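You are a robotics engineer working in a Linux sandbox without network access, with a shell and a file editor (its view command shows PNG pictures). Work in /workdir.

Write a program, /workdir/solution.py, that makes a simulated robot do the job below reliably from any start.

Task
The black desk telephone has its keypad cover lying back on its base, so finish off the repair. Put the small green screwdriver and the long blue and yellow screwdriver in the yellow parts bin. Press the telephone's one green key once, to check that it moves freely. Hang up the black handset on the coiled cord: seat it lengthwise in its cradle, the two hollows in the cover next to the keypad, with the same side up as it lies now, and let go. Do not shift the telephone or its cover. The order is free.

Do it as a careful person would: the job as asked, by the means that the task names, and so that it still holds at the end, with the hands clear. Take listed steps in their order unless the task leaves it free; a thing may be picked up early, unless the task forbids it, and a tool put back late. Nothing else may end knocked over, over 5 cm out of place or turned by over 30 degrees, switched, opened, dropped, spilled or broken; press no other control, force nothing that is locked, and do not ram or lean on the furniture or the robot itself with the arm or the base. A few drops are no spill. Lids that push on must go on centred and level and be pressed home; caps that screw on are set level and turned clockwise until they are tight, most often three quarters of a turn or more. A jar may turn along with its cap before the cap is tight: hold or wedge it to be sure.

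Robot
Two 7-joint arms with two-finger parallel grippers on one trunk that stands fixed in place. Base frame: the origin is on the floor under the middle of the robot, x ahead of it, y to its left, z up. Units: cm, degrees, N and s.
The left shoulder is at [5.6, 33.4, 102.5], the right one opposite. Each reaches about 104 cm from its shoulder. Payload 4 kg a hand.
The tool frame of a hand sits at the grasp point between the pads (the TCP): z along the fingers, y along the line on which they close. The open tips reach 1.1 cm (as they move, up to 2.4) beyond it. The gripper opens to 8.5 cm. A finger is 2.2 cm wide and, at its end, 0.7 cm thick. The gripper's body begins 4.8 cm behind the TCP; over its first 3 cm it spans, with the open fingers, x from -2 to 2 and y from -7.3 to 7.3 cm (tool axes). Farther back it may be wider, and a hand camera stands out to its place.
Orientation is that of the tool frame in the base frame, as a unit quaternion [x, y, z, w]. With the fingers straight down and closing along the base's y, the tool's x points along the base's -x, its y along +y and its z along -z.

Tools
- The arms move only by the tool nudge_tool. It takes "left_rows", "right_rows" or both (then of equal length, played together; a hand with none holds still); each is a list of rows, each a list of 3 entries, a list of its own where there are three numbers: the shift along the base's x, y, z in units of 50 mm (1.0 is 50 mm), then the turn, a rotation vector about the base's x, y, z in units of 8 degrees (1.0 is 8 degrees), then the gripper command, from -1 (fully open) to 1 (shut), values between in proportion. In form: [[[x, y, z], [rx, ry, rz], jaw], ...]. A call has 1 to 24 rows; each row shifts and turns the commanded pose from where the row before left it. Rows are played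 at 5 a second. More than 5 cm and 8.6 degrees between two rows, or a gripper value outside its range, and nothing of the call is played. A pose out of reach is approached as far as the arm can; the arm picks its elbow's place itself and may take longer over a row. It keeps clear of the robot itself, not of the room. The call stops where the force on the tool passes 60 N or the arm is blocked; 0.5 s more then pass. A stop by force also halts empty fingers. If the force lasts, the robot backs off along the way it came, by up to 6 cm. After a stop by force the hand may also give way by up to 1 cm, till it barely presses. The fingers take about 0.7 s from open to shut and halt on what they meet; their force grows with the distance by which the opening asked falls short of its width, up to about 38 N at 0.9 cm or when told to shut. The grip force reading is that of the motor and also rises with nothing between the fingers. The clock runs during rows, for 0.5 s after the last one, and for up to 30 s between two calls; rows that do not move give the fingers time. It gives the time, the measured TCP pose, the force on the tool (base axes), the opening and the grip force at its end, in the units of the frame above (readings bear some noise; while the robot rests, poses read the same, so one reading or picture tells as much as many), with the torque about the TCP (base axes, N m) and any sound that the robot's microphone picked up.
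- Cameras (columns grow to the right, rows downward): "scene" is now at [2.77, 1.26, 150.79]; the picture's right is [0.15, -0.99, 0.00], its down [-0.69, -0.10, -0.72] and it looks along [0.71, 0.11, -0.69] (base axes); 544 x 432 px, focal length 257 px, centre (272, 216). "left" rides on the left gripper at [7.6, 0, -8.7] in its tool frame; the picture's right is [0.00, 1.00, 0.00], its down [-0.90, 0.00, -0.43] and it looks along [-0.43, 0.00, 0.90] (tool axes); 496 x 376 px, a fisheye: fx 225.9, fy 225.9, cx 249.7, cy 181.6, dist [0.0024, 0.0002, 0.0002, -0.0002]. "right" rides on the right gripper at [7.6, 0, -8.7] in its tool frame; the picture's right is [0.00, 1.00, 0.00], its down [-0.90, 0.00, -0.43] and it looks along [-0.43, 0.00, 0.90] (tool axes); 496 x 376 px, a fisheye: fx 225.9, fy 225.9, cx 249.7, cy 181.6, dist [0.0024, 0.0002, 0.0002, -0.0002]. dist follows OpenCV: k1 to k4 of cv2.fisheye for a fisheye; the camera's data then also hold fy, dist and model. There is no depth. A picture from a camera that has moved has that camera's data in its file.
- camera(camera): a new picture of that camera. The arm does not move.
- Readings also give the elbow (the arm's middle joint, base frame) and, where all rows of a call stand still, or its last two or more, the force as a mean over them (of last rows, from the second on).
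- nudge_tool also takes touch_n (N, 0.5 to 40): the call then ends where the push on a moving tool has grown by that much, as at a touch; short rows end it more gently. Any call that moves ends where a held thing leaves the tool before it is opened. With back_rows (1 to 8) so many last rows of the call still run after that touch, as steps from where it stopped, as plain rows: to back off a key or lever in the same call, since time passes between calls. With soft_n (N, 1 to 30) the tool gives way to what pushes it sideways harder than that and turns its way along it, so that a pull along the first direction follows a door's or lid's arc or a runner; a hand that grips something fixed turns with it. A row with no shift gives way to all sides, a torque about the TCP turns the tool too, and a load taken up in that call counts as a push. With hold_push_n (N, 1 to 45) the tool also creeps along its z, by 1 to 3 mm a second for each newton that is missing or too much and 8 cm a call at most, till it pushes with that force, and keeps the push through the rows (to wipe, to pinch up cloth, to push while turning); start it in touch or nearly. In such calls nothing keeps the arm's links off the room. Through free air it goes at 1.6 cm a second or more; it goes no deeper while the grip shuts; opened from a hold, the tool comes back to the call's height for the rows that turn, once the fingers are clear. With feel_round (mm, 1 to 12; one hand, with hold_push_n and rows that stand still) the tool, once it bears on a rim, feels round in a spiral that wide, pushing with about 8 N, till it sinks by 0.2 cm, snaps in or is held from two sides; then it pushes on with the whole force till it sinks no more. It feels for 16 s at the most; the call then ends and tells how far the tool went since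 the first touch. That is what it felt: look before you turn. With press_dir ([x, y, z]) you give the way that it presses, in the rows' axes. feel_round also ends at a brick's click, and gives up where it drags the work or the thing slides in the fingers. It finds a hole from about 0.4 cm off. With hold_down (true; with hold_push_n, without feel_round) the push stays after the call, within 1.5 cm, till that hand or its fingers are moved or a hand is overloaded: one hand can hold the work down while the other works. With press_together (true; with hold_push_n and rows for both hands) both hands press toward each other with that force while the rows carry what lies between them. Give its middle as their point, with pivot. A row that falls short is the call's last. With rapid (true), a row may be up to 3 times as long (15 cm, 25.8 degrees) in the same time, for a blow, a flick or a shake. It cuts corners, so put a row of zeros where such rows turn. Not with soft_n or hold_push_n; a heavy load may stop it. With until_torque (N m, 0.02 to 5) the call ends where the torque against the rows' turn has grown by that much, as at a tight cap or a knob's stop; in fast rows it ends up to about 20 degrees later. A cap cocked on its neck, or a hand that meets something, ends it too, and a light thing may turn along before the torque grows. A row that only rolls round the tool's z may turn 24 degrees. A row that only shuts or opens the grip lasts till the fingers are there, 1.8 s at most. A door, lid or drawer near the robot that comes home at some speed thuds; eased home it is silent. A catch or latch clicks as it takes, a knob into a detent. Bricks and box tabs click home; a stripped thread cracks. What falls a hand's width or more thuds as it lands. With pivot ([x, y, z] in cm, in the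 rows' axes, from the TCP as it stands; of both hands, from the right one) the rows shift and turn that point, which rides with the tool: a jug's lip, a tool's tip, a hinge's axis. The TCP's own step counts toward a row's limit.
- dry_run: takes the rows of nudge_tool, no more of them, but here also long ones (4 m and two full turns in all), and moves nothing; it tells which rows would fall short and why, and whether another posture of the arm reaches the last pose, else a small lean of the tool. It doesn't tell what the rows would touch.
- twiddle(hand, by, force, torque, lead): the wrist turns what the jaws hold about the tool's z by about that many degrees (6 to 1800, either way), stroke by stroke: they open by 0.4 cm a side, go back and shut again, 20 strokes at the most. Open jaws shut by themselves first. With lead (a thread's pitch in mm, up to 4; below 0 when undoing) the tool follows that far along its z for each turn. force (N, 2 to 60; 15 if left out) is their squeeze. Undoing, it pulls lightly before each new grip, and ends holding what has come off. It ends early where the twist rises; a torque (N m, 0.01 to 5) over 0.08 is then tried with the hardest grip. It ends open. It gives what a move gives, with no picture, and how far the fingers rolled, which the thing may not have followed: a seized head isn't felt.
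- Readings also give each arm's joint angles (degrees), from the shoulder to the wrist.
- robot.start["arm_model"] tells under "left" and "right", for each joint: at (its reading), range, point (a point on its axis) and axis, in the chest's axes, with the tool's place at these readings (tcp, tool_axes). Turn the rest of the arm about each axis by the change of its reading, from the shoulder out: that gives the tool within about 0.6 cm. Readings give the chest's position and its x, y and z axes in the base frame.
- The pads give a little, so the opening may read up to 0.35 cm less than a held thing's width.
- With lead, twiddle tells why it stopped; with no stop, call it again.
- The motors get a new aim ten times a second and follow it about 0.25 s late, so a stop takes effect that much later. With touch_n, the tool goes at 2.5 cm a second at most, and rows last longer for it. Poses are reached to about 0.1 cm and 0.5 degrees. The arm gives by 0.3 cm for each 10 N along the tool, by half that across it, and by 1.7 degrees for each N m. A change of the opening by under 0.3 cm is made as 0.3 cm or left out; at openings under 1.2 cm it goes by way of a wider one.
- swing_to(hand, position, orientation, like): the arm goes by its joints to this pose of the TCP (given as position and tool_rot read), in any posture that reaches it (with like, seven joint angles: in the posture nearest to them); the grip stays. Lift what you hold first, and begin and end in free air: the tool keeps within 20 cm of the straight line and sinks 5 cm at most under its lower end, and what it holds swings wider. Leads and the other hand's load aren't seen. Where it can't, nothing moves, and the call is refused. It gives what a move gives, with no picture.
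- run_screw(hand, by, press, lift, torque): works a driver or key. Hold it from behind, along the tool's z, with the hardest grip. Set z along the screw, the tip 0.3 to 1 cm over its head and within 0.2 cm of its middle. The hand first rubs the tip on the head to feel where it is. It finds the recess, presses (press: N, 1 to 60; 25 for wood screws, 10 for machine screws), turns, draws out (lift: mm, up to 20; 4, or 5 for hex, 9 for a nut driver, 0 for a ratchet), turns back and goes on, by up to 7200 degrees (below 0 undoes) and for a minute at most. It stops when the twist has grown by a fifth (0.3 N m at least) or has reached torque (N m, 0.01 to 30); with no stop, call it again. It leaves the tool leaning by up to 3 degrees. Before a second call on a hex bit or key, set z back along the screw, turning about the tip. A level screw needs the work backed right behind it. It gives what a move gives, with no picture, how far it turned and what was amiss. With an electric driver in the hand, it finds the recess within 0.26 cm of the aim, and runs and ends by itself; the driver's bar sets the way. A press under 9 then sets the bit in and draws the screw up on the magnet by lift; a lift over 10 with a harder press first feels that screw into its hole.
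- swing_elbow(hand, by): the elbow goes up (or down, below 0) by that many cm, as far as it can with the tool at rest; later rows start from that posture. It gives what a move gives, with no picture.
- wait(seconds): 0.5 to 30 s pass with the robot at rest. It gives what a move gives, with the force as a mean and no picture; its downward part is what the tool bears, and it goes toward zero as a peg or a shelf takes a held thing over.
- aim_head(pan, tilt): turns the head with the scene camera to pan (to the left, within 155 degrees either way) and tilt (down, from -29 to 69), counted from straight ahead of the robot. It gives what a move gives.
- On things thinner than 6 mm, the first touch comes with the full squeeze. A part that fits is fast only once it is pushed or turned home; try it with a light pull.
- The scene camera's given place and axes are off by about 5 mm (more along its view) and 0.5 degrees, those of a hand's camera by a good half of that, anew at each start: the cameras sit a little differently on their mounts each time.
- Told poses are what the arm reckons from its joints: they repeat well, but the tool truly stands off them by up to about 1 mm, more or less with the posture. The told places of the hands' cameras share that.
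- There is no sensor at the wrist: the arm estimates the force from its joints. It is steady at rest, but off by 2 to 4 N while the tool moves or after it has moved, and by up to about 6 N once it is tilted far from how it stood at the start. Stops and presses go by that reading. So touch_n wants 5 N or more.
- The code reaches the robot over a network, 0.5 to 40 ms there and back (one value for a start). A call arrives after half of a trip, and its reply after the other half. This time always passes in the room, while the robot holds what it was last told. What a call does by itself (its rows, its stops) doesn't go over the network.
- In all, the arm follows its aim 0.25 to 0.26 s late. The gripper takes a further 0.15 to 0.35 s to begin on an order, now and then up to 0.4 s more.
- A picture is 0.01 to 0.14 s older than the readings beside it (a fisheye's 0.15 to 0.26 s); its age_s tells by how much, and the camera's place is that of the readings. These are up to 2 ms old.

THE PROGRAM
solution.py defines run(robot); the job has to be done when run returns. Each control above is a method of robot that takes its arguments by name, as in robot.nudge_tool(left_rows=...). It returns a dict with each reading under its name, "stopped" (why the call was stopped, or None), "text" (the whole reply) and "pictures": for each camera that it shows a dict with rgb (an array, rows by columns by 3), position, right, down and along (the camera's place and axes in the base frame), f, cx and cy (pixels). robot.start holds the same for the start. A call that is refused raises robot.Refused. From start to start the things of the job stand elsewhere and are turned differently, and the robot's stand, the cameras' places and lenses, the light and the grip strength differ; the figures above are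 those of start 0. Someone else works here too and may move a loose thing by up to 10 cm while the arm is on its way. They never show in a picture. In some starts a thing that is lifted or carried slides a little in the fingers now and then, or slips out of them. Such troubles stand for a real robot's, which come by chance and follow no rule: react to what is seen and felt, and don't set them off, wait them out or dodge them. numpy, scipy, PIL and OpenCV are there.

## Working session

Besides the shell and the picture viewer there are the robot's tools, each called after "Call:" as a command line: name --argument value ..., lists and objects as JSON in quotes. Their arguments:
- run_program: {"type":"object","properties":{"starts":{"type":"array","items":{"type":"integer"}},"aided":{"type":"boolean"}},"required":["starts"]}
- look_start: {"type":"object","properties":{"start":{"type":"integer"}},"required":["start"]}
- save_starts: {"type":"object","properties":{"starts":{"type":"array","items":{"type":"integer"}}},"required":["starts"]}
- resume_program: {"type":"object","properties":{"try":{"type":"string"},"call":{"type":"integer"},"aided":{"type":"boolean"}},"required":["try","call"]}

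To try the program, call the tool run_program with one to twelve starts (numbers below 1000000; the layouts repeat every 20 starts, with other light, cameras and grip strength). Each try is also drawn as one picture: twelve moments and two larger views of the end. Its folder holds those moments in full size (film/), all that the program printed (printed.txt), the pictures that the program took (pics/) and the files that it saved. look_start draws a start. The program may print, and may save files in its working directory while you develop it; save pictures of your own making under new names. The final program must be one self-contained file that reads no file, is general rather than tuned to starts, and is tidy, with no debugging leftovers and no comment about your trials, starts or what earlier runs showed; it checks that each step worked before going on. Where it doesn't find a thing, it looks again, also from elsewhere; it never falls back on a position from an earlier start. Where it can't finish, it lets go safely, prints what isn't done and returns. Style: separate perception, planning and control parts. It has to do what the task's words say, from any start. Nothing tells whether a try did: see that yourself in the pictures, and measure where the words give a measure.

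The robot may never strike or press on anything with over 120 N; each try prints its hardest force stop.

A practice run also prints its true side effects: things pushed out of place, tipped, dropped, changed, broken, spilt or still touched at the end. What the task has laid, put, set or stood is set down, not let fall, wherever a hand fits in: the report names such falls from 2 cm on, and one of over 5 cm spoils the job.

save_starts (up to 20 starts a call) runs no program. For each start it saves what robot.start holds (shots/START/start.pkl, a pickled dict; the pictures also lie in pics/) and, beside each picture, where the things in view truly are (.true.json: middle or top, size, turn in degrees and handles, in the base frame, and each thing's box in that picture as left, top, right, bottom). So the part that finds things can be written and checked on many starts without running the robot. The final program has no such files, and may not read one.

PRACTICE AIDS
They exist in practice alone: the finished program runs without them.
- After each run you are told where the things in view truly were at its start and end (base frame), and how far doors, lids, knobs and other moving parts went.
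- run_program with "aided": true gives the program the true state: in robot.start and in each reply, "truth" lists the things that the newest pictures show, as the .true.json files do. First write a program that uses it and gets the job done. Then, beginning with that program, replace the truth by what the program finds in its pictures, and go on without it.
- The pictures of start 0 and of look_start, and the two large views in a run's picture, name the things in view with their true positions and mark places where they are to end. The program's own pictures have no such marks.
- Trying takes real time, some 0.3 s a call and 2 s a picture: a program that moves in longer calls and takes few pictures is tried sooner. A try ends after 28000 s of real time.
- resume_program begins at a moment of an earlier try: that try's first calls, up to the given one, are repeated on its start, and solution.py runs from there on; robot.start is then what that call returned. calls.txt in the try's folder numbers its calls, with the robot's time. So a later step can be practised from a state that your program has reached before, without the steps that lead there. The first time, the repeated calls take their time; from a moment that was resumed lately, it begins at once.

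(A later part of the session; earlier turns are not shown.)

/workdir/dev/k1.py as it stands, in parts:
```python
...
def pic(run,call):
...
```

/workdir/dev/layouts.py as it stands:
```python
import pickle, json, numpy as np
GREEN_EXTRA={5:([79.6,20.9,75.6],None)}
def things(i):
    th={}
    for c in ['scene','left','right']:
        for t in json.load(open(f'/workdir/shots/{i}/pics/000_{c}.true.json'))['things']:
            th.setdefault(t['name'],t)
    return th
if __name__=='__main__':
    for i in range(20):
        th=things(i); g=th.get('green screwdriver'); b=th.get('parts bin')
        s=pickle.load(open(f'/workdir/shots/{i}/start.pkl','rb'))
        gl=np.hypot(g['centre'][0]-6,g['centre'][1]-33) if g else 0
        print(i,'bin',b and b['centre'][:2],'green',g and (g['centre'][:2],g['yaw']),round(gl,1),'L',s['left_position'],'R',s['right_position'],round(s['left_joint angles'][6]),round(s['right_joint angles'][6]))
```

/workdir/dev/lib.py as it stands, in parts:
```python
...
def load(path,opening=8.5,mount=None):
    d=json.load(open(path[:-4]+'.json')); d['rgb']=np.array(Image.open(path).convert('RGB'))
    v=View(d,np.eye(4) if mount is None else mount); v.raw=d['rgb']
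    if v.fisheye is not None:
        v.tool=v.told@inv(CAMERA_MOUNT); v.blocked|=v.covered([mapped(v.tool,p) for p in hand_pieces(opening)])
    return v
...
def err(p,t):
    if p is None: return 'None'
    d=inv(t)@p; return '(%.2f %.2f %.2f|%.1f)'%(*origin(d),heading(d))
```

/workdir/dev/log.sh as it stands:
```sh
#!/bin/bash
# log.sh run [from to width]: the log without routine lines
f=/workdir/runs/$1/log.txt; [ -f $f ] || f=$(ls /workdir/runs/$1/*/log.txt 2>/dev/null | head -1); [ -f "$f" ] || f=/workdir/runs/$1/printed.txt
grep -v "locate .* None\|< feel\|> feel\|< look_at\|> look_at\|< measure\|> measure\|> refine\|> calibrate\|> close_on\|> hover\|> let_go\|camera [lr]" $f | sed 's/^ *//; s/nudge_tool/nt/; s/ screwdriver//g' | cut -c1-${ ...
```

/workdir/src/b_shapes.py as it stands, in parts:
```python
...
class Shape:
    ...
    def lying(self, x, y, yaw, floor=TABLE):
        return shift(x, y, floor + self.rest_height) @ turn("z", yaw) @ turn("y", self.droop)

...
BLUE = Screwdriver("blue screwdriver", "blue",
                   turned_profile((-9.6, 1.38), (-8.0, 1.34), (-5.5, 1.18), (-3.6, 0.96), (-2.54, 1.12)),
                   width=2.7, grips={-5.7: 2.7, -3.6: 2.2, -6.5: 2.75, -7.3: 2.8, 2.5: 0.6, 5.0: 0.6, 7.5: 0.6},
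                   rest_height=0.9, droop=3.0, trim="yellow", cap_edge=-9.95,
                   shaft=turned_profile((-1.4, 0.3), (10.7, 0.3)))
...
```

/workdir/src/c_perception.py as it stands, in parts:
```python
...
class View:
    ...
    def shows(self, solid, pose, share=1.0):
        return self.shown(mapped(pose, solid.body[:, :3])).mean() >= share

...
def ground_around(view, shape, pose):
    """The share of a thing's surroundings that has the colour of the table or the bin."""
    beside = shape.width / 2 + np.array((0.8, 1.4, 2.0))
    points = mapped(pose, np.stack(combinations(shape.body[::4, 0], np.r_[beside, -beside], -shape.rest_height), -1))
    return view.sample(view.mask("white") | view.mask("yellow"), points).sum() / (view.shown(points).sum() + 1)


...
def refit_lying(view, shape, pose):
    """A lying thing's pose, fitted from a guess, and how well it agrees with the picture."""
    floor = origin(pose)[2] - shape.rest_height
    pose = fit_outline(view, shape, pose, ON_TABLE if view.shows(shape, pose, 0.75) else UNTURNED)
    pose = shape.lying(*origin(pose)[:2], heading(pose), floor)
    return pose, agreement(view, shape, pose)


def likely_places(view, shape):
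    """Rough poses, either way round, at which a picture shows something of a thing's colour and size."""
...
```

```bash
cd /workdir && dev/log.sh 026_start68 20 150 175
```

```text
#19 swing_to L t=58 at [25.96, 26.07, 117.98] F [0.6, -0.3, -0.5] w 8.50 j3 1
#20 swing_to R t=63 at [51.53, -12.26, 95.49] F [1.7, -0.6, -0.3] w 8.50 j3 1
phone (54.41 -9.37 75.00|yaw -44.9 pitch -0.0) keys 17 {'left': [0.06, -0.1, 0.3, -0.19, 0.02, -0.11], 'right': [-0.02, 0.11, -0.15, -0.12, -0.02, 0.1]}
#23 swing_to R t=74 at [53.42, -17.1, 95.44] F [1.3, 1.3, 0.5] w 8.50 j3 -2
phone (54.42 -9.35 75.00|yaw -44.9 pitch -0.0) keys 17 {'left': [0.07, -0.11, 0.29, -0.21, -0.03, -0.1], 'right': [-0.04, 0.13, -0.16, -0.12, -0.05, 0.14]}
#26 swing_to R t=80 at [51.23, -15.22, 103.58] F [1.0, 0.7, -0.3] w 8.50 j3 1
phone (54.42 -9.34 75.00|yaw -44.9 pitch -0.0) keys 17 {'left': [0.07, -0.11, 0.29, -0.21, -0.03, -0.11], 'right': [-0.14, 0.01, -0.16, -0.37, 0.17, 0.14]}
> press_key
#29 swing_to R t=87 at [54.36, -18.52, 96.75] F [1.5, -1.2, -0.6] w 8.50 j3 -0
#30 nt R t=88 rows 6 at [53.94, -18.74, 86.11] F [0.7, -0.7, 0.7] w 8.50 j3 3
phone (54.42 -9.34 75.00|yaw -44.9 pitch -0.0) keys 8 {'left': [0.07, -0.11, 0.29, -0.21, -0.03, -0.12], 'right': [-0.09, -0.03, -0.12, -0.44, 0.07, 0.13]}
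#33 nt R t=92 rows 3 at [53.94, -18.71, 86.17] F [0.0, -0.7, 0.5] w 0.00 j3 3
#34 nt R t=93 rows 4 at [54.28, -18.5, 81.66] F [0.9, 0.6, -0.4] w 0.00 j3 5
> press (54.33 -18.48 81.16|yaw -9.3 pitch -21.7) [0.1, 0.1, -1.0] array(8,) 8.00
#35 nt R t=94 rows 3 at [54.3, -18.48, 81.28] F [0.5, 1.0, 0.1] w 0.00 j3 5
#36 nt R t=95 rows 3 at [54.29, -18.48, 81.17] F [0.5, 1.0, 0.2] w 0.00 j3 5
#37 nt R t=96 rows 3 at [54.29, -18.44, 80.99] F [0.8, 0.9, 1.0] w 0.00 j3 6
#38 nt R t=98 rows 3 at [54.3, -18.45, 80.88] F [0.6, 0.7, 2.2] w 0.00 j3 6 heard: click
#39 nt R t=99 rows 3 at [54.3, -18.42, 80.84] F [0.0, 0.7, 4.3] w 0.00 j3 6
< press True
#40 nt R t=102 rows 14 at [54.27, -18.43, 96.69] F [1.0, -0.6, 0.3] w 0.00 j3 1
#41 nt R t=104 rows 3 at [54.25, -18.43, 96.71] F [1.0, -0.6, 0.5] w 8.46 j3 1
> stow green
> check_bin
#42 swing_to R t=108 at [55.33, 24.28, 99.84] F [0.9, 0.6, 0.7] w 8.46 j3 -0
locate parts bin (56.88 25.86 75.00|yaw -44.5 pitch -0.0)
in bin []
> pick_up green function
> find green
#45 swing_to R t=114 at [53.41, 6.34, 95.48] F [1.4, 0.6, 0.4] w 8.46 j3 -0
locate green (69.21 7.61 75.63|yaw 33.6 pitch 3.0)
locate parts bin (56.79 25.69 75.00|yaw -44.2 pitch -0.0)
locate blue (75.62 -8.31 75.90|yaw 30.4 pitch 3.0)
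#48 swing_to R t=120 at [65.19, 4.99, 95.36] F [0.8, 1.3, -0.5] w 8.46 j3 0
locate green (69.20 7.55 75.63|yaw 33.0 pitch 3.0)
locate parts bin (56.83 25.81 75.00|yaw -44.1 pitch -0.0)
#51 swing_to R t=130 at [25.91, -26.02, 117.97] F [0.7, 0.0, 0.3] w 8.46 j3 0
#52 swing_to L t=134 at [67.35, 6.38, 95.07] F [0.8, 0.6, -2.4] w 8.50 j3 1
locate green (69.14 7.51 75.63|yaw 33.1 pitch 3.0)
locate parts bin (56.83 25.75 75.00|yaw -45.1 pitch -0.0)
< refine Grasp('left', -2.2, 0, 0) open 3.0 cost 0.47 tool (67.30 6.31 77.43|yaw 33.1 pitch -0.0)
#55 nt L t=141 rows 3 at [67.34, 6.38, 95.12] F [0.3, 0.7, -1.8] w 2.92 j3 1
#56 nt L t=143 rows 6 at [67.28, 6.3, 85.38] F [0.2, 1.1, -1.3] w 2.92 j3 1 | green [2.4, 0.0, 9.8] span 2.1
locate green (69.15 7.47 75.63|yaw 33.1 pitch 3.0)
locate parts bin (56.83 25.75 75.00|yaw -45.1 pitch -0.0)
< refine Grasp('left', -2.2, 0, 0) open 3.0 cost 0.47 tool (67.31 6.27 77.43|yaw 33.1 pitch -0.0)
#59 nt L t=150 rows 1 at [67.28, 6.3, 85.45] F [0.1, 1.2, -1.3] w 2.92 j3 1 | green [2.4, 0.0, 9.9] span 2.1
< hover_over Grasp('left', -2.2, 0, 0) open 3.0 cost 0.47 tool (67.31 6.27 77.43|yaw 33.1 pitch -0.0)
#60 nt L t=155 rows 21 at [67.32, 6.28, 77.4] F [-0.5, 0.4, -0.9] w 2.92 j3 1 | green [2.4, -0.0, 1.8] span 2.1
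#63 nt L t=157 rows 1 at [67.32, 6.27, 77.44] F [-0.5, 0.4, -0.8] w 2.92 j3 1 | green [2.4, -0.0, 1.8] span 2.1
#64 nt L t=159 rows 3 at [67.32, 6.27, 77.44] F [-0.6, 0.3, -0.9] w 1.52 j3 1 | green [2.4, -0.0, 1.8] span 2.1
< close_on True
#65 nt L t=161 rows 7 at [67.33, 6.23, 85.45] F [-0.6, 0.3, -0.7] w 1.52 j3 1 | green [2.5, -0.0, 1.8] span 2.1
> lower_into_bin 3.50
fit_held [0.2s] told (69.16 7.42 83.60|yaw 32.9 pitch 3.0) fitted (69.26 7.49 83.60|yaw 32.7 pitch 3.0) rel (0.12 0.00 0.00|yaw -0.2 pitch 0.0) fit 0.97
into_bin Placement(0.47 tool (52.11 22.52 78.18|yaw 78.6 pitch 0.0) thing (52.26 24.86 76.40|yaw 78.9 pitch 3.0))
> carry (52.11 22.52 91.98|yaw 78.6 pitch 0.0)
#68 nt L t=163 rows 4 at [67.32, 6.27, 90.72] F [1.3, 0.1, -1.7] w 1.52 j3 1 | green [2.4, -0.0, 1.8] span 2.1
#69 nt L t=166 rows 8 at [56.52, 17.8, 91.64] F [1.4, 0.5, -0.7] w 1.52 j3 6 | green [2.5, -0.0, 1.8] span 2.6
! DROP green (57.26 19.95 89.78|yaw 65.5 pitch 4.7)
#70 nt L t=168 rows 5 at [56.53, 17.78, 91.64] F [1.2, 0.4, -0.4] w 1.99 j3 6 heard: thud
#71 nt L t=169 rows 3 at [56.53, 17.78, 91.64] F [1.2, 0.6, -0.4] w 0.00 j3 6
! carry: it slipped out of the fingers
! lower_into_bin: it slipped out of the fingers
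! stow: it slipped out of the fingers
> recover
#73 nt L t=173 rows 3 at [56.53, 17.78, 91.64] F [1.3, 0.6, -0.4] w 3.20 j3 6
#74 nt L t=174 rows 4 at [56.58, 17.77, 95.7] F [-0.4, -0.5, -0.8] w 3.20 j3 6
#75 nt L t=176 rows 3 at [56.58, 17.77, 95.68] F [-0.4, -0.6, -0.6] w 8.50 j3 6
> stow green
> check_bin
#76 swing_to L t=181 at [53.93, 26.1, 99.87] F [0.2, 2.2, -1.1] w 8.50 j3 -2
locate parts bin (56.86 25.82 75.00|yaw -44.6 pitch -0.0)
locate blue (74.39 -6.75 75.90|yaw 49.0 pitch 3.0)
locate green (52.08 24.86 75.93|yaw -175.2 pitch 3.0)
in bin ['green']
> pick_up green function
> find green
#79 swing_to L t=186 at [52.62, 25.2, 95.46] F [1.2, 1.5, -0.3] w 8.50 j3 -2
locate green (52.06 24.91 75.93|yaw -175.5 pitch 3.0)
locate parts bin (56.86 25.82 75.00|yaw -44.7 pitch -0.0)
locate blue (74.67 -6.88 75.90|yaw 46.8 pitch 3.0)
#82 swing_to L t=196 at [56.24, 25.4, 95.48] F [0.9, 0.1, -1.6] w 8.50 j3 0
locate green (52.00 24.90 75.93|yaw -175.5 pitch 3.0)
locate parts bin (56.96 25.83 75.00|yaw -44.9 pitch -0.0)
< refine Grasp('left', -4.2, 180, 0) open 3.0 cost 1.72 tool (56.17 25.35 77.85|yaw 4.5 pitch -0.0)
#85 nt L t=204 rows 3 at [56.23, 25.39, 95.49] F [0.8, -0.1, -1.5] w 2.96 j3 0
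#86 nt L t=205 rows 2 at [56.19, 25.29, 91.59] F [0.5, 0.6, -0.4] w 2.96 j3 0
locate green (52.05 24.90 75.93|yaw -175.6 pitch 3.0)
locate parts bin (56.94 25.82 75.00|yaw -44.9 pitch -0.0)
< refine Grasp('left', -4.2, 180, 0) open 3.0 cost 1.59 tool (56.23 25.34 77.85|yaw 4.4 pitch -0.0)
#89 nt L t=213 rows 1 at [56.2, 25.31, 91.62] F [0.4, 0.5, -0.4] w 2.96 j3 0
< hover_over Grasp('left', -4.2, 180, 0) open 3.0 cost 1.59 tool (56.23 25.34 77.85|yaw 4.4 pitch -0.0)
#90 nt L t=218 rows 24 at [56.26, 25.31, 81.79] F [-0.1, 0.3, -1.7] w 2.96 j3 -0 | green [-4.4, -0.3, 5.6] span 2.3
#91 nt L t=221 rows 12 at [56.22, 25.33, 77.86] F [-0.9, 1.1, 1.3] w 2.96 j3 -0 | green [-4.3, -0.0, 1.8] span 2.5
#94 nt L t=223 rows 1 at [56.22, 25.33, 77.86] F [-1.2, 1.0, 1.0] w 2.96 j3 -0 | green [-4.4, -0.0, 1.9] span 2.7
#95 nt L t=225 rows 3 at [56.24, 25.32, 77.9] F [-0.3, 0.0, 0.7] w 1.52 j3 -0 | green [-4.5, -0.1, 1.9] span 2.7
< close_on True
#96 nt L t=228 rows 12 at [56.2, 25.3, 91.62] F [-0.2, 0.2, -1.1] w 1.52 j3 0 | green [-4.4, -0.1, 1.8] span 2.7
> lower_into_bin 3.50
fit_held [0.2s] told (52.03 24.86 89.71|yaw -175.7 pitch 2.7) fitted (51.76 24.70 89.70|yaw -179.2 pitch 2.7) rel (0.28 0.13 0.00|yaw -3.5 pitch -0.0) fit 0.97
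into_bin Placement(0.65 tool (56.94 23.73 78.34|yaw 10.0 pitch 0.6) thing (52.63 22.35 76.54|yaw -172.9 pitch 3.0))
> carry (56.94 23.73 92.14|yaw 10.0 pitch 0.6)
#99 nt L t=230 rows 4 at [56.96, 23.68, 92.19] F [-0.2, 0.5, -0.4] w 1.52 j3 -4 | green [-4.5, -0.0, 1.9] span 2.6
fit_held [0.3s] told (52.64 22.29 90.37|yaw -172.7 pitch 3.0) fitted (52.46 22.30 90.35|yaw -174.3 pitch 3.3) rel (0.17 -0.04 -0.00|yaw -1.7 pitch 0.0) fit 0.99
locate parts bin (57.01 25.81 75.00|yaw -44.7 pitch -0.0)
into_bin Placement(0.92 tool (57.06 23.72 78.35|yaw 11.8 pitch 0.9) thing (52.61 22.21 76.55|yaw -172.7 pitch 3.0))
> carry (57.06 23.72 92.15|yaw 11.8 pitch 0.9)
#102 nt L t=233 rows 1 at [57.03, 23.63, 92.16] F [-0.1, -0.3, -0.4] w 1.52 j3 -3 | green [-4.4, -0.0, 1.9] span 2.4
#103 nt L t=236 rows 16 at [57.04, 23.65, 86.37] F [0.3, 0.9, -1.2] w 1.52 j3 -4 | green [-4.4, -0.0, 1.9] span 2.5
#104 nt L t=241 rows 21 at [57.02, 23.7, 78.28] F [-0.3, 0.0, -0.6] w 1.52 j3 -5 | green [-4.4, 0.0, 1.9] span 2.5
#105 nt L t=243 rows 3 at [57.03, 23.68, 78.37] F [-0.4, 0.0, -0.6] w 3.16 j3 -5 | green [-4.3, -0.0, 2.5] span 2.7
#106 nt L t=246 rows 16 at [57.02, 23.67, 96.44] F [0.0, 0.4, -1.0] w 3.16 j3 -3
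#107 nt L t=248 rows 3 at [57.01, 23.66, 96.42] F [-0.1, 0.4, -1.1] w 8.46 j3 -3
< lower_into_bin True
> check_bin
#108 swing_to L t=250 at [54.09, 26.21, 99.91] F [-0.1, 1.6, -0.8] w 8.46 j3 -3
locate parts bin (56.85 25.81 75.00|yaw -44.6 pitch -0.0)
locate blue (74.36 -6.97 75.90|yaw 48.6 pitch 3.0)
locate green (53.03 22.16 75.93|yaw -169.2 pitch 3.0)
in bin ['green']
> stow blue
> check_bin
locate parts bin (56.85 25.81 75.00|yaw -44.6 pitch -0.0)
locate blue (74.41 -7.05 75.90|yaw 47.5 pitch 3.0)
locate green (53.02 22.16 75.93|yaw -169.3 pitch 3.0)
in bin ['green']
> pick_up blue function
> find blue
#113 swing_to L t=262 at [67.95, -9.84, 95.38] F [-0.2, 1.6, -0.3] w 8.46 j3 -1
locate blue (75.47 -8.12 75.90|yaw 32.0 pitch 3.0)
```

```bash
cd /workdir && cat runs/026_start65/printed.txt; grep -n "! \|DROP" runs/026_start65/log.txt | cut -c1-150; cat dev/after.py dev/k1.py
```

```text
Could not put the green screwdriver in the bin: it slipped out of the fingers
Could not put the blue screwdriver in the bin: it slipped out of the fingers
Could not put the blue screwdriver in the bin: it slipped out of the fingers
Could not put the blue screwdriver in the bin: the blue screwdriver is not to be seen
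Could not hang up the handset: it slipped out of the fingers
Could not put the blue screwdriver in the bin: the blue screwdriver is not to be seen
Could not put the blue screwdriver in the bin: the blue screwdriver is not to be seen
Could not put the blue screwdriver in the bin: the blue screwdriver is not to be seen
Could not put the blue screwdriver in the bin: the blue screwdriver is not to be seen
Could not put the blue screwdriver in the bin: the blue screwdriver is not to be seen
Could not put the blue screwdriver in the bin: the blue screwdriver is not to be seen
Not done: put the blue screwdriver in the bin
cpu 373 s
118:      ! DROP green screwdriver (65.90 23.25 89.89|yaw 57.4 pitch 6.9)
121:    ! carry: it slipped out of the fingers
122:  ! lower_into_bin: it slipped out of the fingers
123:! stow: it slipped out of the fingers
249:  ! pick_up: it slipped out of the fingers
250:! stow: it slipped out of the fingers
309:        ! DROP blue screwdriver (75.73 -15.46 88.01|yaw -94.4 pitch 2.5)
312:      ! carry: it slipped out of the fingers
313:    ! lay_on_table: it slipped out of the fingers
314:  ! hand_over: it slipped out of the fingers
315:! stow: it slipped out of the fingers
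419:      ! find: the blue screwdriver is not to be seen
420:    ! hover_over: the blue screwdriver is not to be seen
421:  ! pick_up: the blue screwdriver is not to be seen
422:! stow: the blue screwdriver is not to be seen
474:    ! DROP handset (56.70 -6.58 88.71|yaw 45.2 pitch -5.0)
477:  ! carry: it slipped out of the fingers
478:! hang_up: it slipped out of the fingers
614:      ! find: the blue screwdriver is not to be seen
615:    ! hover_over: the blue screwdriver is not to be seen
616:  ! pick_up: the blue screwdriver is not to be seen
617:! stow: the blue screwdriver is not to be seen
680:      ! find: the blue screwdriver is not to be seen
681:    ! hover_over: the blue screwdriver is not to be seen
682:  ! pick_up: the blue screwdriver is not to be seen
683:! stow: the blue screwdriver is not to be seen
746:      ! find: the blue screwdriver is not to be seen
747:    ! hover_over: the blue screwdriver is not to be seen
748:  ! pick_up: the blue screwdriver is not to be seen
749:! stow: the blue screwdriver is not to be seen
812:      ! find: the blue screwdriver is not to be seen
813:    ! hover_over: the blue screwdriver is not to be seen
814:  ! pick_up: the blue screwdriver is not to be seen
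815:! stow: the blue screwdriver is not to be seen
878:      ! find: the blue screwdriver is not to be seen
879:    ! hover_over: the blue screwdriver is not to be seen
880:  ! pick_up: the blue screwdriver is not to be seen
881:! stow: the blue screwdriver is not to be seen
944:      ! find: the blue screwdriver is not to be seen
945:    ! hover_over: the blue screwdriver is not to be seen
946:  ! pick_up: the blue screwdriver is not to be seen
947:! stow: the blue screwdriver is not to be seen
# after.py run:name[:n] ... the n-th picture(s) after a forced drop
from k1 import *
ims=[]
for a in sys.argv[2:]:
    run,name,ns=a.split(':'); run='025_start'+run if run.isdigit() else run
    L=open(f'/workdir/runs/{run}/log.txt').read().split('! DROP '+name)[1]
    calls=[int(c) for c in re.findall(r'#(\d+) camera',L)]
    for n in ns.split(','):
        im=np.array(Image.open(pic(run,calls[int(n)])).convert('RGB')); im=(255*(im/255.)**0.7).astype(np.uint8)
        cv2.putText(im,f'{run[9:]} #{calls[int(n)]}',(2,14),0,0.5,(255,255,0)); ims.append(im)
montage(ims,int(sys.argv[1]))
from lib import *
import re
def pic(run,call):
    n=0
    for l in open(f'/workdir/runs/{run}/calls.txt'):
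        m=re.match(r'\s*(\d+)',l)
        if m and 'camera' in l.split()[:4]:
            if int(m.group(1))==call: break
            n+=1
    fs=[f for f in sorted(glob.glob(f'/workdir/runs/{run}/pics/*.png')) if not os.path.basename(f).startswith('000')]
    return fs[n]
def P(x,y,z,yaw,pitch): return shift(x,y,z)@turn('z',yaw)@turn('y',pitch)
if __name__=='__main__':
    ims=[]
    for call,sh,w,told,fit in [(67,BLUE,2.79,P(73.13,-7.59,83.95,-140.6,3.2),P(73.23,-7.62,84.92,-139.6,-3.2)),(96,BLUE,2.67,P(67.79,14.83,83.88,-179.1,2.8),P(68.03,14.85,84.44,-179.6,3.3)),
        (140,GREEN,1.53,P(78.71,26.36,83.69,36.3,3.1),P(77.39,25.38,86.57,36.4,-39.2)),(198,GREEN,1.53,P(78.64,26.43,83.53,36.2,2.8),P(78.62,26.35,83.53,36.2,2.8))]:
        v=load(pic('017_start21',call),w)
        a=fit_outline(v,sh,told,AS_TAKEN)
        print(call,agreement(v,sh,told),agreement(v,sh,a),agreement(v,sh,fit),unevenness(v,sh,a),unevenness(v,sh,fit))
        ims.append(draw(v,[(sh,a)],[silhouette(v,sh,a)],2.0)[180:752,280:720])
    montage(ims,4)
```

```bash
cd /workdir/dev && python after.py 3 026_start65:blue:0,1,2,3,4,5 && cd .. && sed -n '300,345p' runs/026_start65/log.txt | sed 's/^ *//' | cut -c1-160; sed -n '474,560p' runs/026_start65/log.txt | sed 's/^ *//' | grep -v "camera\|None" | cut -c1-160
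```

```text
< look_at_load View
into_bin Placement(inf tool (58.46 24.18 78.34|yaw 11.5 pitch 12.1) thing (63.71 25.47 76.58|yaw 11.1 pitch 3.0))
< lower_into_bin False
> hand_over
plan_onto_table [7.2s] Placement(2.21 tool (71.26 7.86 78.05|yaw 177.2 pitch 11.7) thing (65.86 8.12 75.90|yaw 180.0 pitch 3.0))
> lay_on_table (71.26 7.86 78.05|yaw 177.2 pitch 11.7)
> carry (71.26 7.86 86.05|yaw 177.2 pitch 11.7)
#155 nudge_tool R t=388 rows 3 at [76.64, -12.61, 89.55] F [-0.3, 0.6, -0.2] w 2.69 j3 1 | blue  [5.7, -0.1, 0.7] span 4.0
#156 nudge_tool R t=391 rows 10 at [76.0, -10.05, 89.75] F [-0.4, -1.1, 0.3] w 2.55 j3 -3 | blue  [5.3, -0.0, 0.9] span 4.7
! DROP blue screwdriver (75.73 -15.46 88.01|yaw -94.4 pitch 2.5)
#157 nudge_tool R t=393 rows 5 at [75.97, -10.08, 89.71] F [-0.5, -1.1, 1.3] w 3.15 j3 -3
#158 nudge_tool R t=394 rows 3 at [75.97, -10.08, 89.71] F [-0.5, -1.1, 1.3] w 0.00 j3 -3
! carry: it slipped out of the fingers
! lay_on_table: it slipped out of the fingers
! hand_over: it slipped out of the fingers
! stow: it slipped out of the fingers
> recover
> let_go
#160 nudge_tool R t=398 rows 3 at [75.97, -10.08, 89.71] F [-0.4, -1.0, 1.4] w 4.32 j3 -3
#161 nudge_tool R t=399 rows 6 at [75.97, -10.13, 95.83] F [-0.6, 0.8, -0.2] w 4.32 j3 -3
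#162 nudge_tool R t=400 rows 1 at [75.97, -10.1, 96.07] F [-0.9, 1.6, -0.3] w 4.32 j3 -3
#163 nudge_tool R t=402 rows 3 at [75.97, -10.09, 96.12] F [-1.7, 1.5, -0.8] w 8.51 j3 -3
> stow blue screwdriver
> check_bin
#164 swing_to R t=408 at [60.35, 22.5, 99.57] F [-1.1, 0.0, -0.2] w 8.51 j3 -1
#166 camera right
locate parts bin (63.89 25.80 75.00|yaw -44.5 pitch -0.0)
locate green screwdriver (60.33 21.28 75.93|yaw 107.6 pitch 3.0)
in bin ['green screwdriver']
> pick_up blue screwdriver function
> hover_over blue screwdriver function
> find blue screwdriver
#167 swing_to R t=414 at [73.32, -10.52, 95.48] F [-0.3, 1.4, 0.5] w 8.51 j3 -0
#169 camera right
locate blue screwdriver (69.89 -16.99 75.90|yaw -133.0 pitch 3.0)
locate parts bin (63.82 25.51 75.00|yaw -44.5 pitch -0.0)
locate green screwdriver None
> calibrate right
#170 swing_to R t=427 at [67.93, -19.12, 95.37] F [-0.4, 0.7, 1.2] w 8.51 j3 -2
> refine right blue screwdriver Grasp('right', 2.5, 180, 12) open 1.4 cost 6.83 tool (67.92 -19.11 77.63|yaw 47.0 pitch -12.0)
#172 camera right
locate blue screwdriver (69.90 -16.91 75.90|yaw -133.1 pitch 3.0)
locate parts bin (63.82 25.51 75.00|yaw -44.5 pitch -0.0)
< refine Grasp('right', 2.5, 180, 12) open 1.4 cost 6.63 tool (67.92 -19.02 77.63|yaw 46.9 pitch -12.0)
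#173 nudge_tool R t=438 rows 3 at [67.95, -19.09, 95.32] F [-0.4, 0.3, 1.6] w 1.40 j3 -2
#174 nudge_tool R t=439 rows 6 at [67.86, -18.98, 85.53] F [-0.5, 0.2, 1.9] w 1.40 j3 -2 | blue  [0.9, 0.1, 10.0] span 5.2
! DROP handset (56.70 -6.58 88.71|yaw 45.2 pitch -5.0)
#241 nudge_tool L t=587 rows 5 at [56.7, -6.48, 89.5] F [0.0, 0.2, -2.7] w 4.92 j3 5 heard: click, click | telep [0.2, -0.0, 9.8] span 5.7
#242 nudge_tool L t=589 rows 3 at [56.7, -6.48, 89.5] F [-0.1, 0.1, -2.6] w 0.00 j3 5 | telep [0.3, -0.0, 9.8] span 5.7
! carry: it slipped out of the fingers
! hang_up: it slipped out of the fingers
> recover
> let_go
#244 nudge_tool L t=592 rows 3 at [56.7, -6.48, 89.5] F [0.0, 0.2, -2.6] w 6.07 j3 5
#245 nudge_tool L t=594 rows 5 at [56.72, -6.47, 95.16] F [-0.3, -0.8, -1.9] w 6.07 j3 5
#246 nudge_tool L t=596 rows 3 at [56.72, -6.47, 95.14] F [-0.4, -0.9, -1.8] w 8.51 j3 5
> hang_up
> pick_up handset function
> hover_over handset function
> find handset
#247 swing_to L t=600 at [54.52, -4.6, 95.46] F [2.1, -0.3, -1.9] w 8.51 j3 -1
locate handset (56.54 -6.75 81.06|yaw 45.0 pitch -5.0)
locate parts bin (63.77 25.69 75.00|yaw -44.9 pitch -0.0)
> calibrate left
#250 swing_to L t=608 at [56.52, -6.72, 95.1] F [-0.2, 0.5, -2.7] w 8.51 j3 1
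> refine left handset Grasp('left', 0.0, 0, 0) open 7.0 cost 0.00 tool (56.54 -6.75 81.78|yaw 45.0 pitch -0.0)
locate handset (56.54 -6.75 81.06|yaw 45.0 pitch -5.0)
locate parts bin (63.77 25.69 75.00|yaw -44.9 pitch -0.0)
< refine Grasp('left', 0.0, 0, 0) open 7.0 cost 0.00 tool (56.54 -6.75 81.78|yaw 45.0 pitch -0.0)
#253 nudge_tool L t=613 rows 3 at [56.52, -6.73, 95.13] F [-0.1, 0.4, -2.3] w 7.04 j3 1
#254 nudge_tool L t=614 rows 3 at [56.57, -6.75, 89.76] F [0.2, -0.6, -0.7] w 7.04 j3 1
> refine left handset Grasp('left', 0.0, 0, 0) open 7.0 cost 0.00 tool (56.54 -6.75 81.78|yaw 45.0 pitch -0.0)
locate handset (56.54 -6.75 81.06|yaw 45.0 pitch -5.0)
< refine Grasp('left', 0.0, 0, 0) open 7.0 cost 0.00 tool (56.54 -6.75 81.78|yaw 45.0 pitch -0.0)
< hover_over Grasp('left', 0.0, 0, 0) open 7.0 cost 0.00 tool (56.54 -6.75 81.78|yaw 45.0 pitch -0.0)
> close_on handset Grasp('left', 0.0, 0, 0) open 7.0 cost 0.00 tool (56.54 -6.75 81.78|yaw 45.0 pitch -0.0)
> feel_toward (56.54 -6.75 81.21|yaw 45.0 pitch -0.0)
#257 nudge_tool L t=622 rows 23 at [56.58, -6.74, 81.16] F [0.9, 0.1, -0.7] w 7.04 j3 1
< feel_toward 0.06
#260 nudge_tool L t=624 rows 1 at [56.55, -6.8, 81.84] F [-0.4, 1.2, -2.5] w 7.04 j3 1
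#261 nudge_tool L t=626 rows 3 at [56.57, -6.74, 81.81] F [-0.3, 0.6, -2.0] w 4.55 j3 1 | telep [0.3, -0.0, 2.1] span 5.7
< close_on True
#262 nudge_tool L t=628 rows 7 at [56.57, -6.74, 89.81] F [-0.6, 0.2, -4.4] w 4.55 j3 2 | telep [0.3, -0.0, 2.1] span 5.7
> carry (48.99 1.23 89.50|yaw 45.0 pitch -0.0)
#263 nudge_tool L t=630 rows 6 at [49.07, 1.21, 89.49] F [0.6, -0.1, -3.4] w 4.55 j3 1 | telep [0.3, 0.0, 2.1] span 5.7
> look_at_load
fit_held [0.4s] told (49.02 1.23 88.77|yaw 45.3 pitch -5.0) fitted (49.24 1.35 88.79|yaw 42.3 pitch -5.0) rel (0.24 -0.07 0.00|yaw -3.0 pitch -0.0) fit 0.92
< look_at_load View
> measure_keypad left View
phone (61.51 -9.30 75.00|yaw -45.1 pitch -0.0) keys 17 {'left': [-0.36, 0.21, -0.41, 0.08, -0.04, -0.05], 'right': [-0.03, 0.23, 0.4, 0.02, -0.18, 0.09]}
< measure_keypad True
> carry (56.55 -6.68 89.48|yaw 47.9 pitch 0.0)
#266 nudge_tool L t=633 rows 6 at [56.53, -6.75, 89.44] F [1.3, 1.1, -3.5] w 4.55 j3 3 | telep [0.4, 0.0, 2.1] span 5.7
> seat_handset (56.55 -6.68 81.48|yaw 47.9 pitch 0.0)
> feel_toward (56.55 -6.68 83.48|yaw 47.9 pitch 0.0)
#267 nudge_tool L t=637 rows 16 at [56.54, -6.67, 83.45] F [-0.1, -1.7, -1.2] w 4.55 j3 3 | telep [0.4, 0.0, 2.1] span 5.7
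< feel_toward 0.03
> press (56.55 -6.68 81.48|yaw 47.9 pitch 0.0) [0.0, 0.0, -1.0] array(15,) 6.00
#268 nudge_tool L t=638 rows 3 at [56.56, -6.71, 83.11] F [0.4, -1.5, -1.8] w 4.55 j3 3 | telep [0.3, 0.0, 2.1] span 5.7
#269 nudge_tool L t=639 rows 3 at [56.57, -6.71, 82.87] F [0.2, -1.2, -2.2] w 4.55 j3 3 | telep [0.3, 0.0, 2.2] span 5.7
#270 nudge_tool L t=640 rows 3 at [56.58, -6.7, 82.69] F [-0.2, -0.9, -2.5] w 4.55 j3 3 | telep [0.3, 0.0, 2.1] span 5.7
#271 nudge_tool L t=641 rows 3 at [56.58, -6.71, 82.49] F [-0.8, -1.0, -2.6] w 4.55 j3 3 | telep [0.3, 0.0, 2.1] span 5.7
#272 nudge_tool L t=642 rows 3 at [56.59, -6.71, 82.34] F [-0.8, -0.5, -2.8] w 4.55 j3 3 | telep [0.3, 0.0, 2.1] span 5.7
#273 nudge_tool L t=643 rows 3 at [56.61, -6.71, 82.11] F [-1.0, -1.1, -2.7] w 4.55 j3 3 | telep [0.3, 0.1, 2.1] span 5.7
#274 nudge_tool L t=644 rows 3 at [56.62, -6.71, 81.89] F [-0.3, -1.3, -2.3] w 4.55 j3 3 heard: click | telep [0.3, -0.0, 2.1] span 5.7
#275 nudge_tool L t=646 rows 3 at [56.63, -6.72, 81.83] F [-1.0, 0.1, 0.7] w 4.55 j3 3 | telep [0.3, 0.0, 2.1] span 5.6
< press True
#276 nudge_tool L t=647 rows 3 at [56.62, -6.73, 81.74] F [-0.5, -0.5, -1.1] w 6.05 j3 3
< seat_handset True
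> let_go
#277 nudge_tool L t=650 rows 12 at [56.55, -6.7, 95.21] F [0.9, -0.9, -2.0] w 6.05 j3 2
#278 nudge_tool L t=652 rows 3 at [56.56, -6.72, 95.21] F [1.0, -1.0, -2.3] w 8.51 j3 2
> check_cradle
#279 swing_to L t=657 at [58.68, -12.17, 95.51] F [-0.5, 1.8, -1.6] w 8.51 j3 -0
> measure_keypad left View
phone (61.51 -9.30 75.00|yaw -45.2 pitch -0.0) keys 17 {'left': [-0.42, 0.1, -0.41, -0.07, 0.04, 0.11], 'right': [-0.04, 0.19, 0.4, -0.07, -0.18, 0.19]}
< measure_keypad True
> stow blue screwdriver
> check_bin
#282 swing_to L t=660 at [60.9, 26.08, 99.88] F [-0.9, -1.3, -0.6] w 8.51 j3 0
locate parts bin (63.98 25.86 75.00|yaw -44.8 pitch -0.0)
locate handset (56.77 -6.55 80.79|yaw 44.9 pitch -5.0)
locate blue screwdriver (65.67 -22.18 75.90|yaw -142.6 pitch 3.0)
locate green screwdriver (60.32 21.35 75.93|yaw 107.0 pitch 3.0)
```

View /workdir/view/a.png

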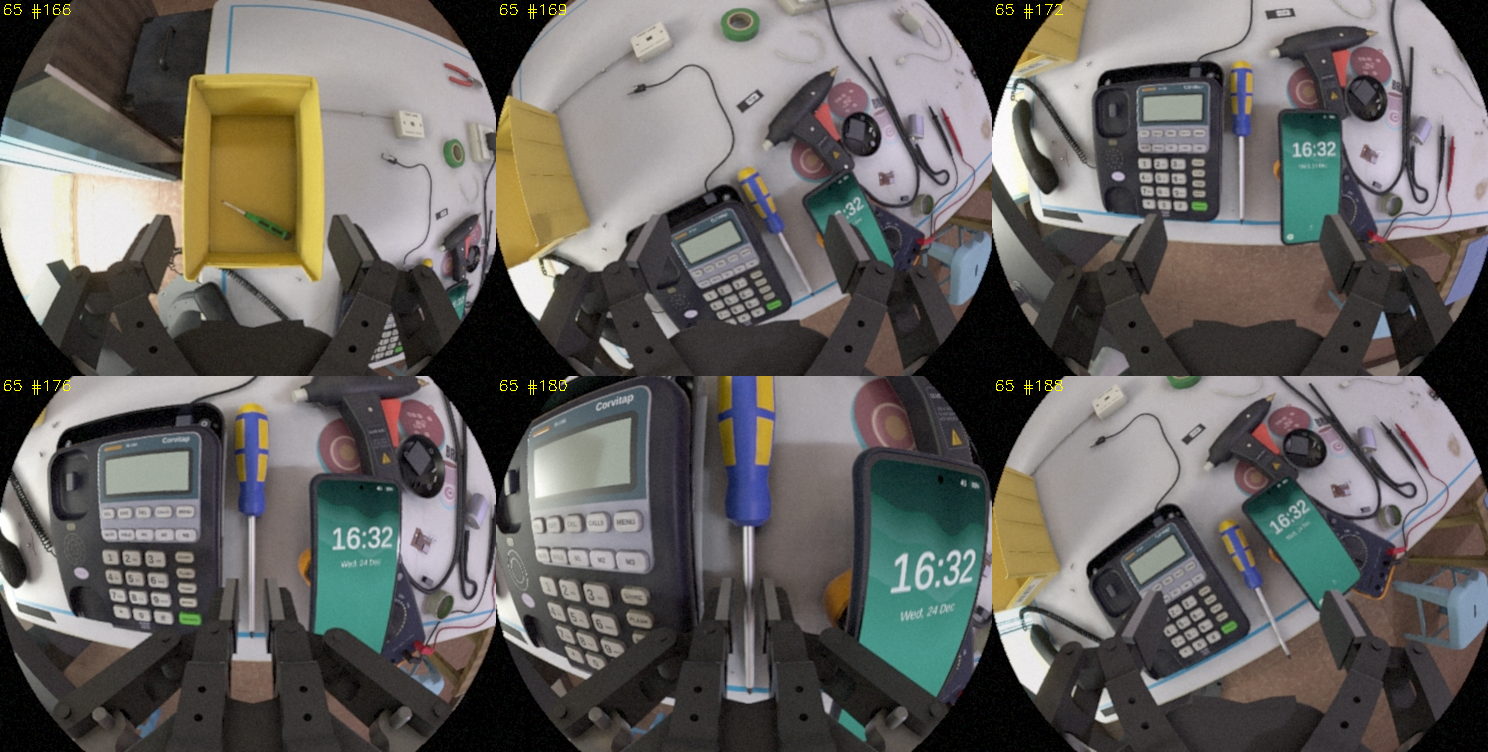

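```bash
cd /workdir && sed -n '288,325p' src/c_perception.py; sed -n '345,420p' runs/026_start65/log.txt | sed 's/^ *//' | grep -v "locate parts" | cut -c1-160; cat dev/lib.py
```

```text
    lead = np.clip(this - other, -1.0, 1.0)
    if earlier is not None:
        unmoved = norm(middle_of(shape, pose) - middle_of(shape, earlier)) < 2.0
        lead += (certainty if unmoved else 0.3) * (pose[:3, 0] @ earlier[:3, 0])
    return *ways[int(lead < 0)], min(abs(lead), 3.0)


def on_shaft(view, shape, pose):
    """A screwdriver's pose, turned about its handle till the shaft lies on a thin line; None if there is no line."""
    level, radius = np.uint8(200 * view.rgb.mean(-1).clip(0, 1.25)), shape.shaft[0, 3]
    background = cv2.medianBlur(level, 2 * int(3 * radius / view.pixel_size(shape, pose)) + 3)
    poses = pose @ shape.middle @ turn("z", np.arange(-12.0, 12.1, 0.5)) @ inv(shape.middle)
    strip = mapped(poses, np.stack(combinations(shape.shaft[:, 0], np.linspace(-radius, radius, 5), 0.0), -1))
    contrast = view.sample(cv2.absdiff(level, background) * ~view.blocked, strip).reshape(len(poses), -1, 5)
    scores = np.sqrt(contrast.mean(-1)).mean(-1) ** 2
    return poses[scores.argmax()] if scores.max() > max(2 * np.median(scores), 6.0) else None


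def detect_lying(view, shape, earlier, earlier_certainty):
    """The pose of a lying thing, or None, and the certainty of its ends; near the earlier pose, a part of it will do."""
    found = []
    for guess, likeness in likely_places(view, shape) + [(earlier, 0.85)] * (earlier is not None):
        pose, fit = refit_lying(view, shape, guess)
        if fit + likeness < 1.1 or ground_around(view, shape, pose) < 0.35:
            continue
        pose, fit, certainty = right_way_round(view, shape, pose, earlier, earlier_certainty)
        aligned = on_shaft(view, shape, pose) if isinstance(shape, Screwdriver) else None
        ends = 0.35 * end_evidence(view, shape, pose) + 0.15 * (aligned is not None)
        expected = earlier is not None and norm(middle_of(shape, pose) - middle_of(shape, earlier)) < 12.0
        if fit + likeness + ends > 1.55 if expected else fit + likeness > 1.5 and view.shows(shape, pose):
            found.append((fit + 0.2 * likeness, pose if aligned is None else aligned, certainty))
    return max(found, key=lambda entry: entry[0], default=(0.0, None, earlier_certainty))[1:]


def fit_held(view, shape, pose, grip):
    """The pose of a thing that may have slid or pivoted about its grip, and how well that agrees with the picture.

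    One camera tells a pivoting only roughly, so it has to explain the picture much better.
#174 nudge_tool R t=439 rows 6 at [67.86, -18.98, 85.53] F [-0.5, 0.2, 1.9] w 1.40 j3 -2 | blue  [0.9, 0.1, 10.0] span 5.2
> refine right blue screwdriver Grasp('right', 2.5, 180, 12) open 1.4 cost 6.63 tool (67.92 -19.02 77.63|yaw 46.9 pitch -12.0)
#176 camera right
locate blue screwdriver (69.85 -16.88 75.90|yaw -133.4 pitch 3.0)
< refine Grasp('right', 2.5, 180, 12) open 1.4 cost 8.19 tool (67.95 -19.09 77.71|yaw 45.7 pitch -12.0)
#177 nudge_tool R t=450 rows 1 at [67.88, -19.03, 85.69] F [-0.5, 1.4, 1.3] w 1.40 j3 -4 | blue  [0.9, 0.7, 10.2] span 5.2
< hover_over Grasp('right', 2.5, 180, 12) open 1.4 cost 8.19 tool (67.95 -19.09 77.71|yaw 45.7 pitch -12.0)
> close_on blue screwdriver Grasp('right', 2.5, 180, 12) open 1.4 cost 8.19 tool (67.95 -19.09 77.71|yaw 45.7 pitch -12.0)
> feel_toward (67.95 -19.09 77.72|yaw 45.7 pitch -12.0)
#178 nudge_tool R t=454 rows 21 at [67.97, -19.03, 77.69] F [-1.8, -0.8, 2.3] w 1.36 j3 -5 | blue  [2.4, 0.1, 2.3] span 5.2
< feel_toward 0.07
#180 camera right
#181 nudge_tool R t=457 rows 3 at [67.98, -19.03, 77.69] F [-1.4, -0.7, 1.6] w 0.55 j3 -5 | blue  [2.4, 0.1, 2.3] span 5.2
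< close_on True
> feel_toward (63.45 -23.59 78.01|yaw 37.7 pitch -12.0)
#182 nudge_tool R t=463 rows 17 at [63.4, -23.65, 77.96] F [1.5, 1.1, 0.3] w 0.55 j3 -3 | blue  [2.5, 0.0, 2.3] span 5.0
< feel_toward 0.09
> let_go
#183 nudge_tool R t=464 rows 3 at [63.42, -23.54, 77.98] F [2.2, 0.8, 1.3] w 2.21 j3 -3 | blue  [2.4, 0.1, 2.7] span 5.3
#184 nudge_tool R t=468 rows 16 at [63.46, -23.61, 95.65] F [-0.6, 0.4, -0.6] w 2.21 j3 -2
#185 nudge_tool R t=470 rows 3 at [63.46, -23.61, 95.63] F [-0.7, 0.3, -0.1] w 8.51 j3 -2
> hover_over blue screwdriver function
> find blue screwdriver
#186 swing_to R t=473 at [67.38, -18.69, 95.51] F [-1.6, -0.1, 0.6] w 8.51 j3 0
#188 camera right
locate blue screwdriver None
locate green screwdriver None
#189 swing_to R t=479 at [59.9, -10.04, 95.56] F [-0.3, -0.8, 1.0] w 8.51 j3 -0
#191 camera right
locate blue screwdriver None
locate green screwdriver None
#192 swing_to R t=485 at [76.84, -9.85, 95.42] F [-1.4, 0.8, 0.5] w 8.51 j3 1
#194 camera right
locate blue screwdriver None
locate green screwdriver None
#195 swing_to R t=491 at [44.58, -9.55, 95.4] F [-1.7, 0.1, 1.2] w 8.51 j3 -2
#197 camera right
locate blue screwdriver None
locate handset (44.25 10.44 78.00|yaw -104.4 pitch -0.0)
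locate green screwdriver None
#198 swing_to R t=497 at [60.23, 6.36, 95.47] F [-2.4, -1.3, 1.7] w 8.51 j3 -1
#200 camera right
locate blue screwdriver None
locate green screwdriver (60.18 21.73 75.93|yaw 107.2 pitch 3.0)
#201 swing_to R t=504 at [75.68, 5.87, 95.52] F [-2.4, -1.0, -0.5] w 8.51 j3 1
#203 camera right
locate blue screwdriver None
#204 swing_to R t=509 at [44.74, 7.15, 95.44] F [0.4, -1.1, 0.9] w 8.51 j3 -2
#206 camera right
locate blue screwdriver None
locate handset (44.29 10.44 78.00|yaw -104.4 pitch -0.0)
locate green screwdriver (60.50 21.62 75.93|yaw 107.4 pitch 3.0)
#207 swing_to R t=518 at [60.59, 22.97, 95.4] F [-2.0, -2.3, 0.8] w 8.51 j3 -1
#209 camera right
locate blue screwdriver None
locate green screwdriver (60.26 21.30 75.93|yaw 107.3 pitch 3.0)
#210 swing_to R t=524 at [73.57, 20.24, 95.51] F [-2.6, 0.1, 1.6] w 8.51 j3 -1
#212 camera right
locate blue screwdriver None
#213 swing_to R t=528 at [46.63, 20.83, 96.33] F [-0.9, -2.0, 1.1] w 8.51 j3 -2
#215 camera right
locate blue screwdriver None
locate green screwdriver (60.54 21.37 75.93|yaw 106.9 pitch 3.0)
! find: the blue screwdriver is not to be seen
! hover_over: the blue screwdriver is not to be seen
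import sys, json, time, glob, os
sys.path.insert(0,'/workdir/dev')
from PIL import Image
for _f in ('a_geometry','b_shapes','c_perception','d_planning'):
    exec(compile(open(f'/workdir/src/{_f}.py').read(),_f,'exec'))
from layouts import things
np.set_printoptions(precision=2,suppress=True,linewidth=190)
def layout(i):
    th=things(i%20); b=th['parts bin']['centre']
    B=shift(b[0],b[1],TABLE)@turn('z',-45); C=B@shift(17.71,-27.73)
    P=C@shift(5.3,1.15); blue=BLUE.lying(*origin(C@shift(17.36,5.52))[:2],-141); H=HANDSET.lying(*origin(C@shift(-20.84,3.02))[:2],-104)
    g=th.get('green screwdriver',{'centre':[79.6,20.9],'yaw':5}); G=GREEN.lying(*g['centre'][:2],g['yaw'])
    return B,P,blue,H,G
def load(path,opening=8.5,mount=None):
    d=json.load(open(path[:-4]+'.json')); d['rgb']=np.array(Image.open(path).convert('RGB'))
    v=View(d,np.eye(4) if mount is None else mount); v.raw=d['rgb']
    if v.fisheye is not None:
        v.tool=v.told@inv(CAMERA_MOUNT); v.blocked|=v.covered([mapped(v.tool,p) for p in hand_pieces(opening)])
    return v
def draw(v,items=(),masks=(),scale=1.0):
    im=cv2.resize(v.raw,None,fx=scale,fy=scale,interpolation=cv2.INTER_CUBIC); im=(255*(im/255.)**0.75).astype(np.uint8)
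    def outline(m,c):
        m=cv2.resize(m.astype(np.uint8),im.shape[1::-1],interpolation=cv2.INTER_NEAREST); im[(m>0)&(cv2.erode(m,np.ones((3,3)))==0)]=c
    outline(v.blocked,(255,0,255))
    for m in masks: outline(m,(0,255,255))
    for solid,pose in items:
        if pose is None: continue
        px=v.pixels.reshape(-1,2); k=close_by(v,solid,pose,px,2.5); m=np.zeros(len(px),bool); m[k]=solid.gaps(pose,v.eye,v.rays(px[k]))<0; outline(m.reshape(v.blocked.shape),(255,0,0))
    return im
def montage(ims,cols,out='/workdir/view/a.png'):
    h=max(i.shape[0] for i in ims); w=max(i.shape[1] for i in ims); M=np.zeros((h*((len(ims)+cols-1)//cols),w*cols,3),np.uint8)
    for k,i in enumerate(ims): M[k//cols*h:k//cols*h+i.shape[0],k%cols*w:k%cols*w+i.shape[1]]=i
    Image.fromarray(M).save(out)
def err(p,t):
    if p is None: return 'None'
    d=inv(t)@p; return '(%.2f %.2f %.2f|%.1f)'%(*origin(d),heading(d))
```

```bash
cd /workdir/dev && cat > p1.py <<'E'
from k1 import *
for call in (169,188,191,194):
    v=load(pic('026_start65',call))
    t=BLUE.lying(65.6,-21.7,-142)
    pose,fit=refit_lying(v,BLUE,t if call>180 else BLUE.lying(69.9,-16.9,-133))
    print(call,err(pose,t),fit,'ground',ground_around(v,BLUE,pose),'shows',v.shows(BLUE,pose),[ (round(l,2)) for p,l in likely_places(v,BLUE)])
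E
python p1.py
```

```text
169 (-6.40 -0.83 -0.34|9.4) 1.0 ground 0.4864864864864865 shows True [0.84, 0.67]
188 (-0.05 0.32 -0.00|1.7) 1.0 ground 0.22289379222972974 shows True [0.87, 0.68, 0.65]
191 (-0.16 0.46 -0.01|-0.4) 0.9776785714285714 ground 0.015202702702702704 shows True [0.86, 0.66, 0.62]
194 (0.18 0.33 0.01|0.6) 0.978140139430462 ground 0.18786951013513514 shows True [0.85]
```

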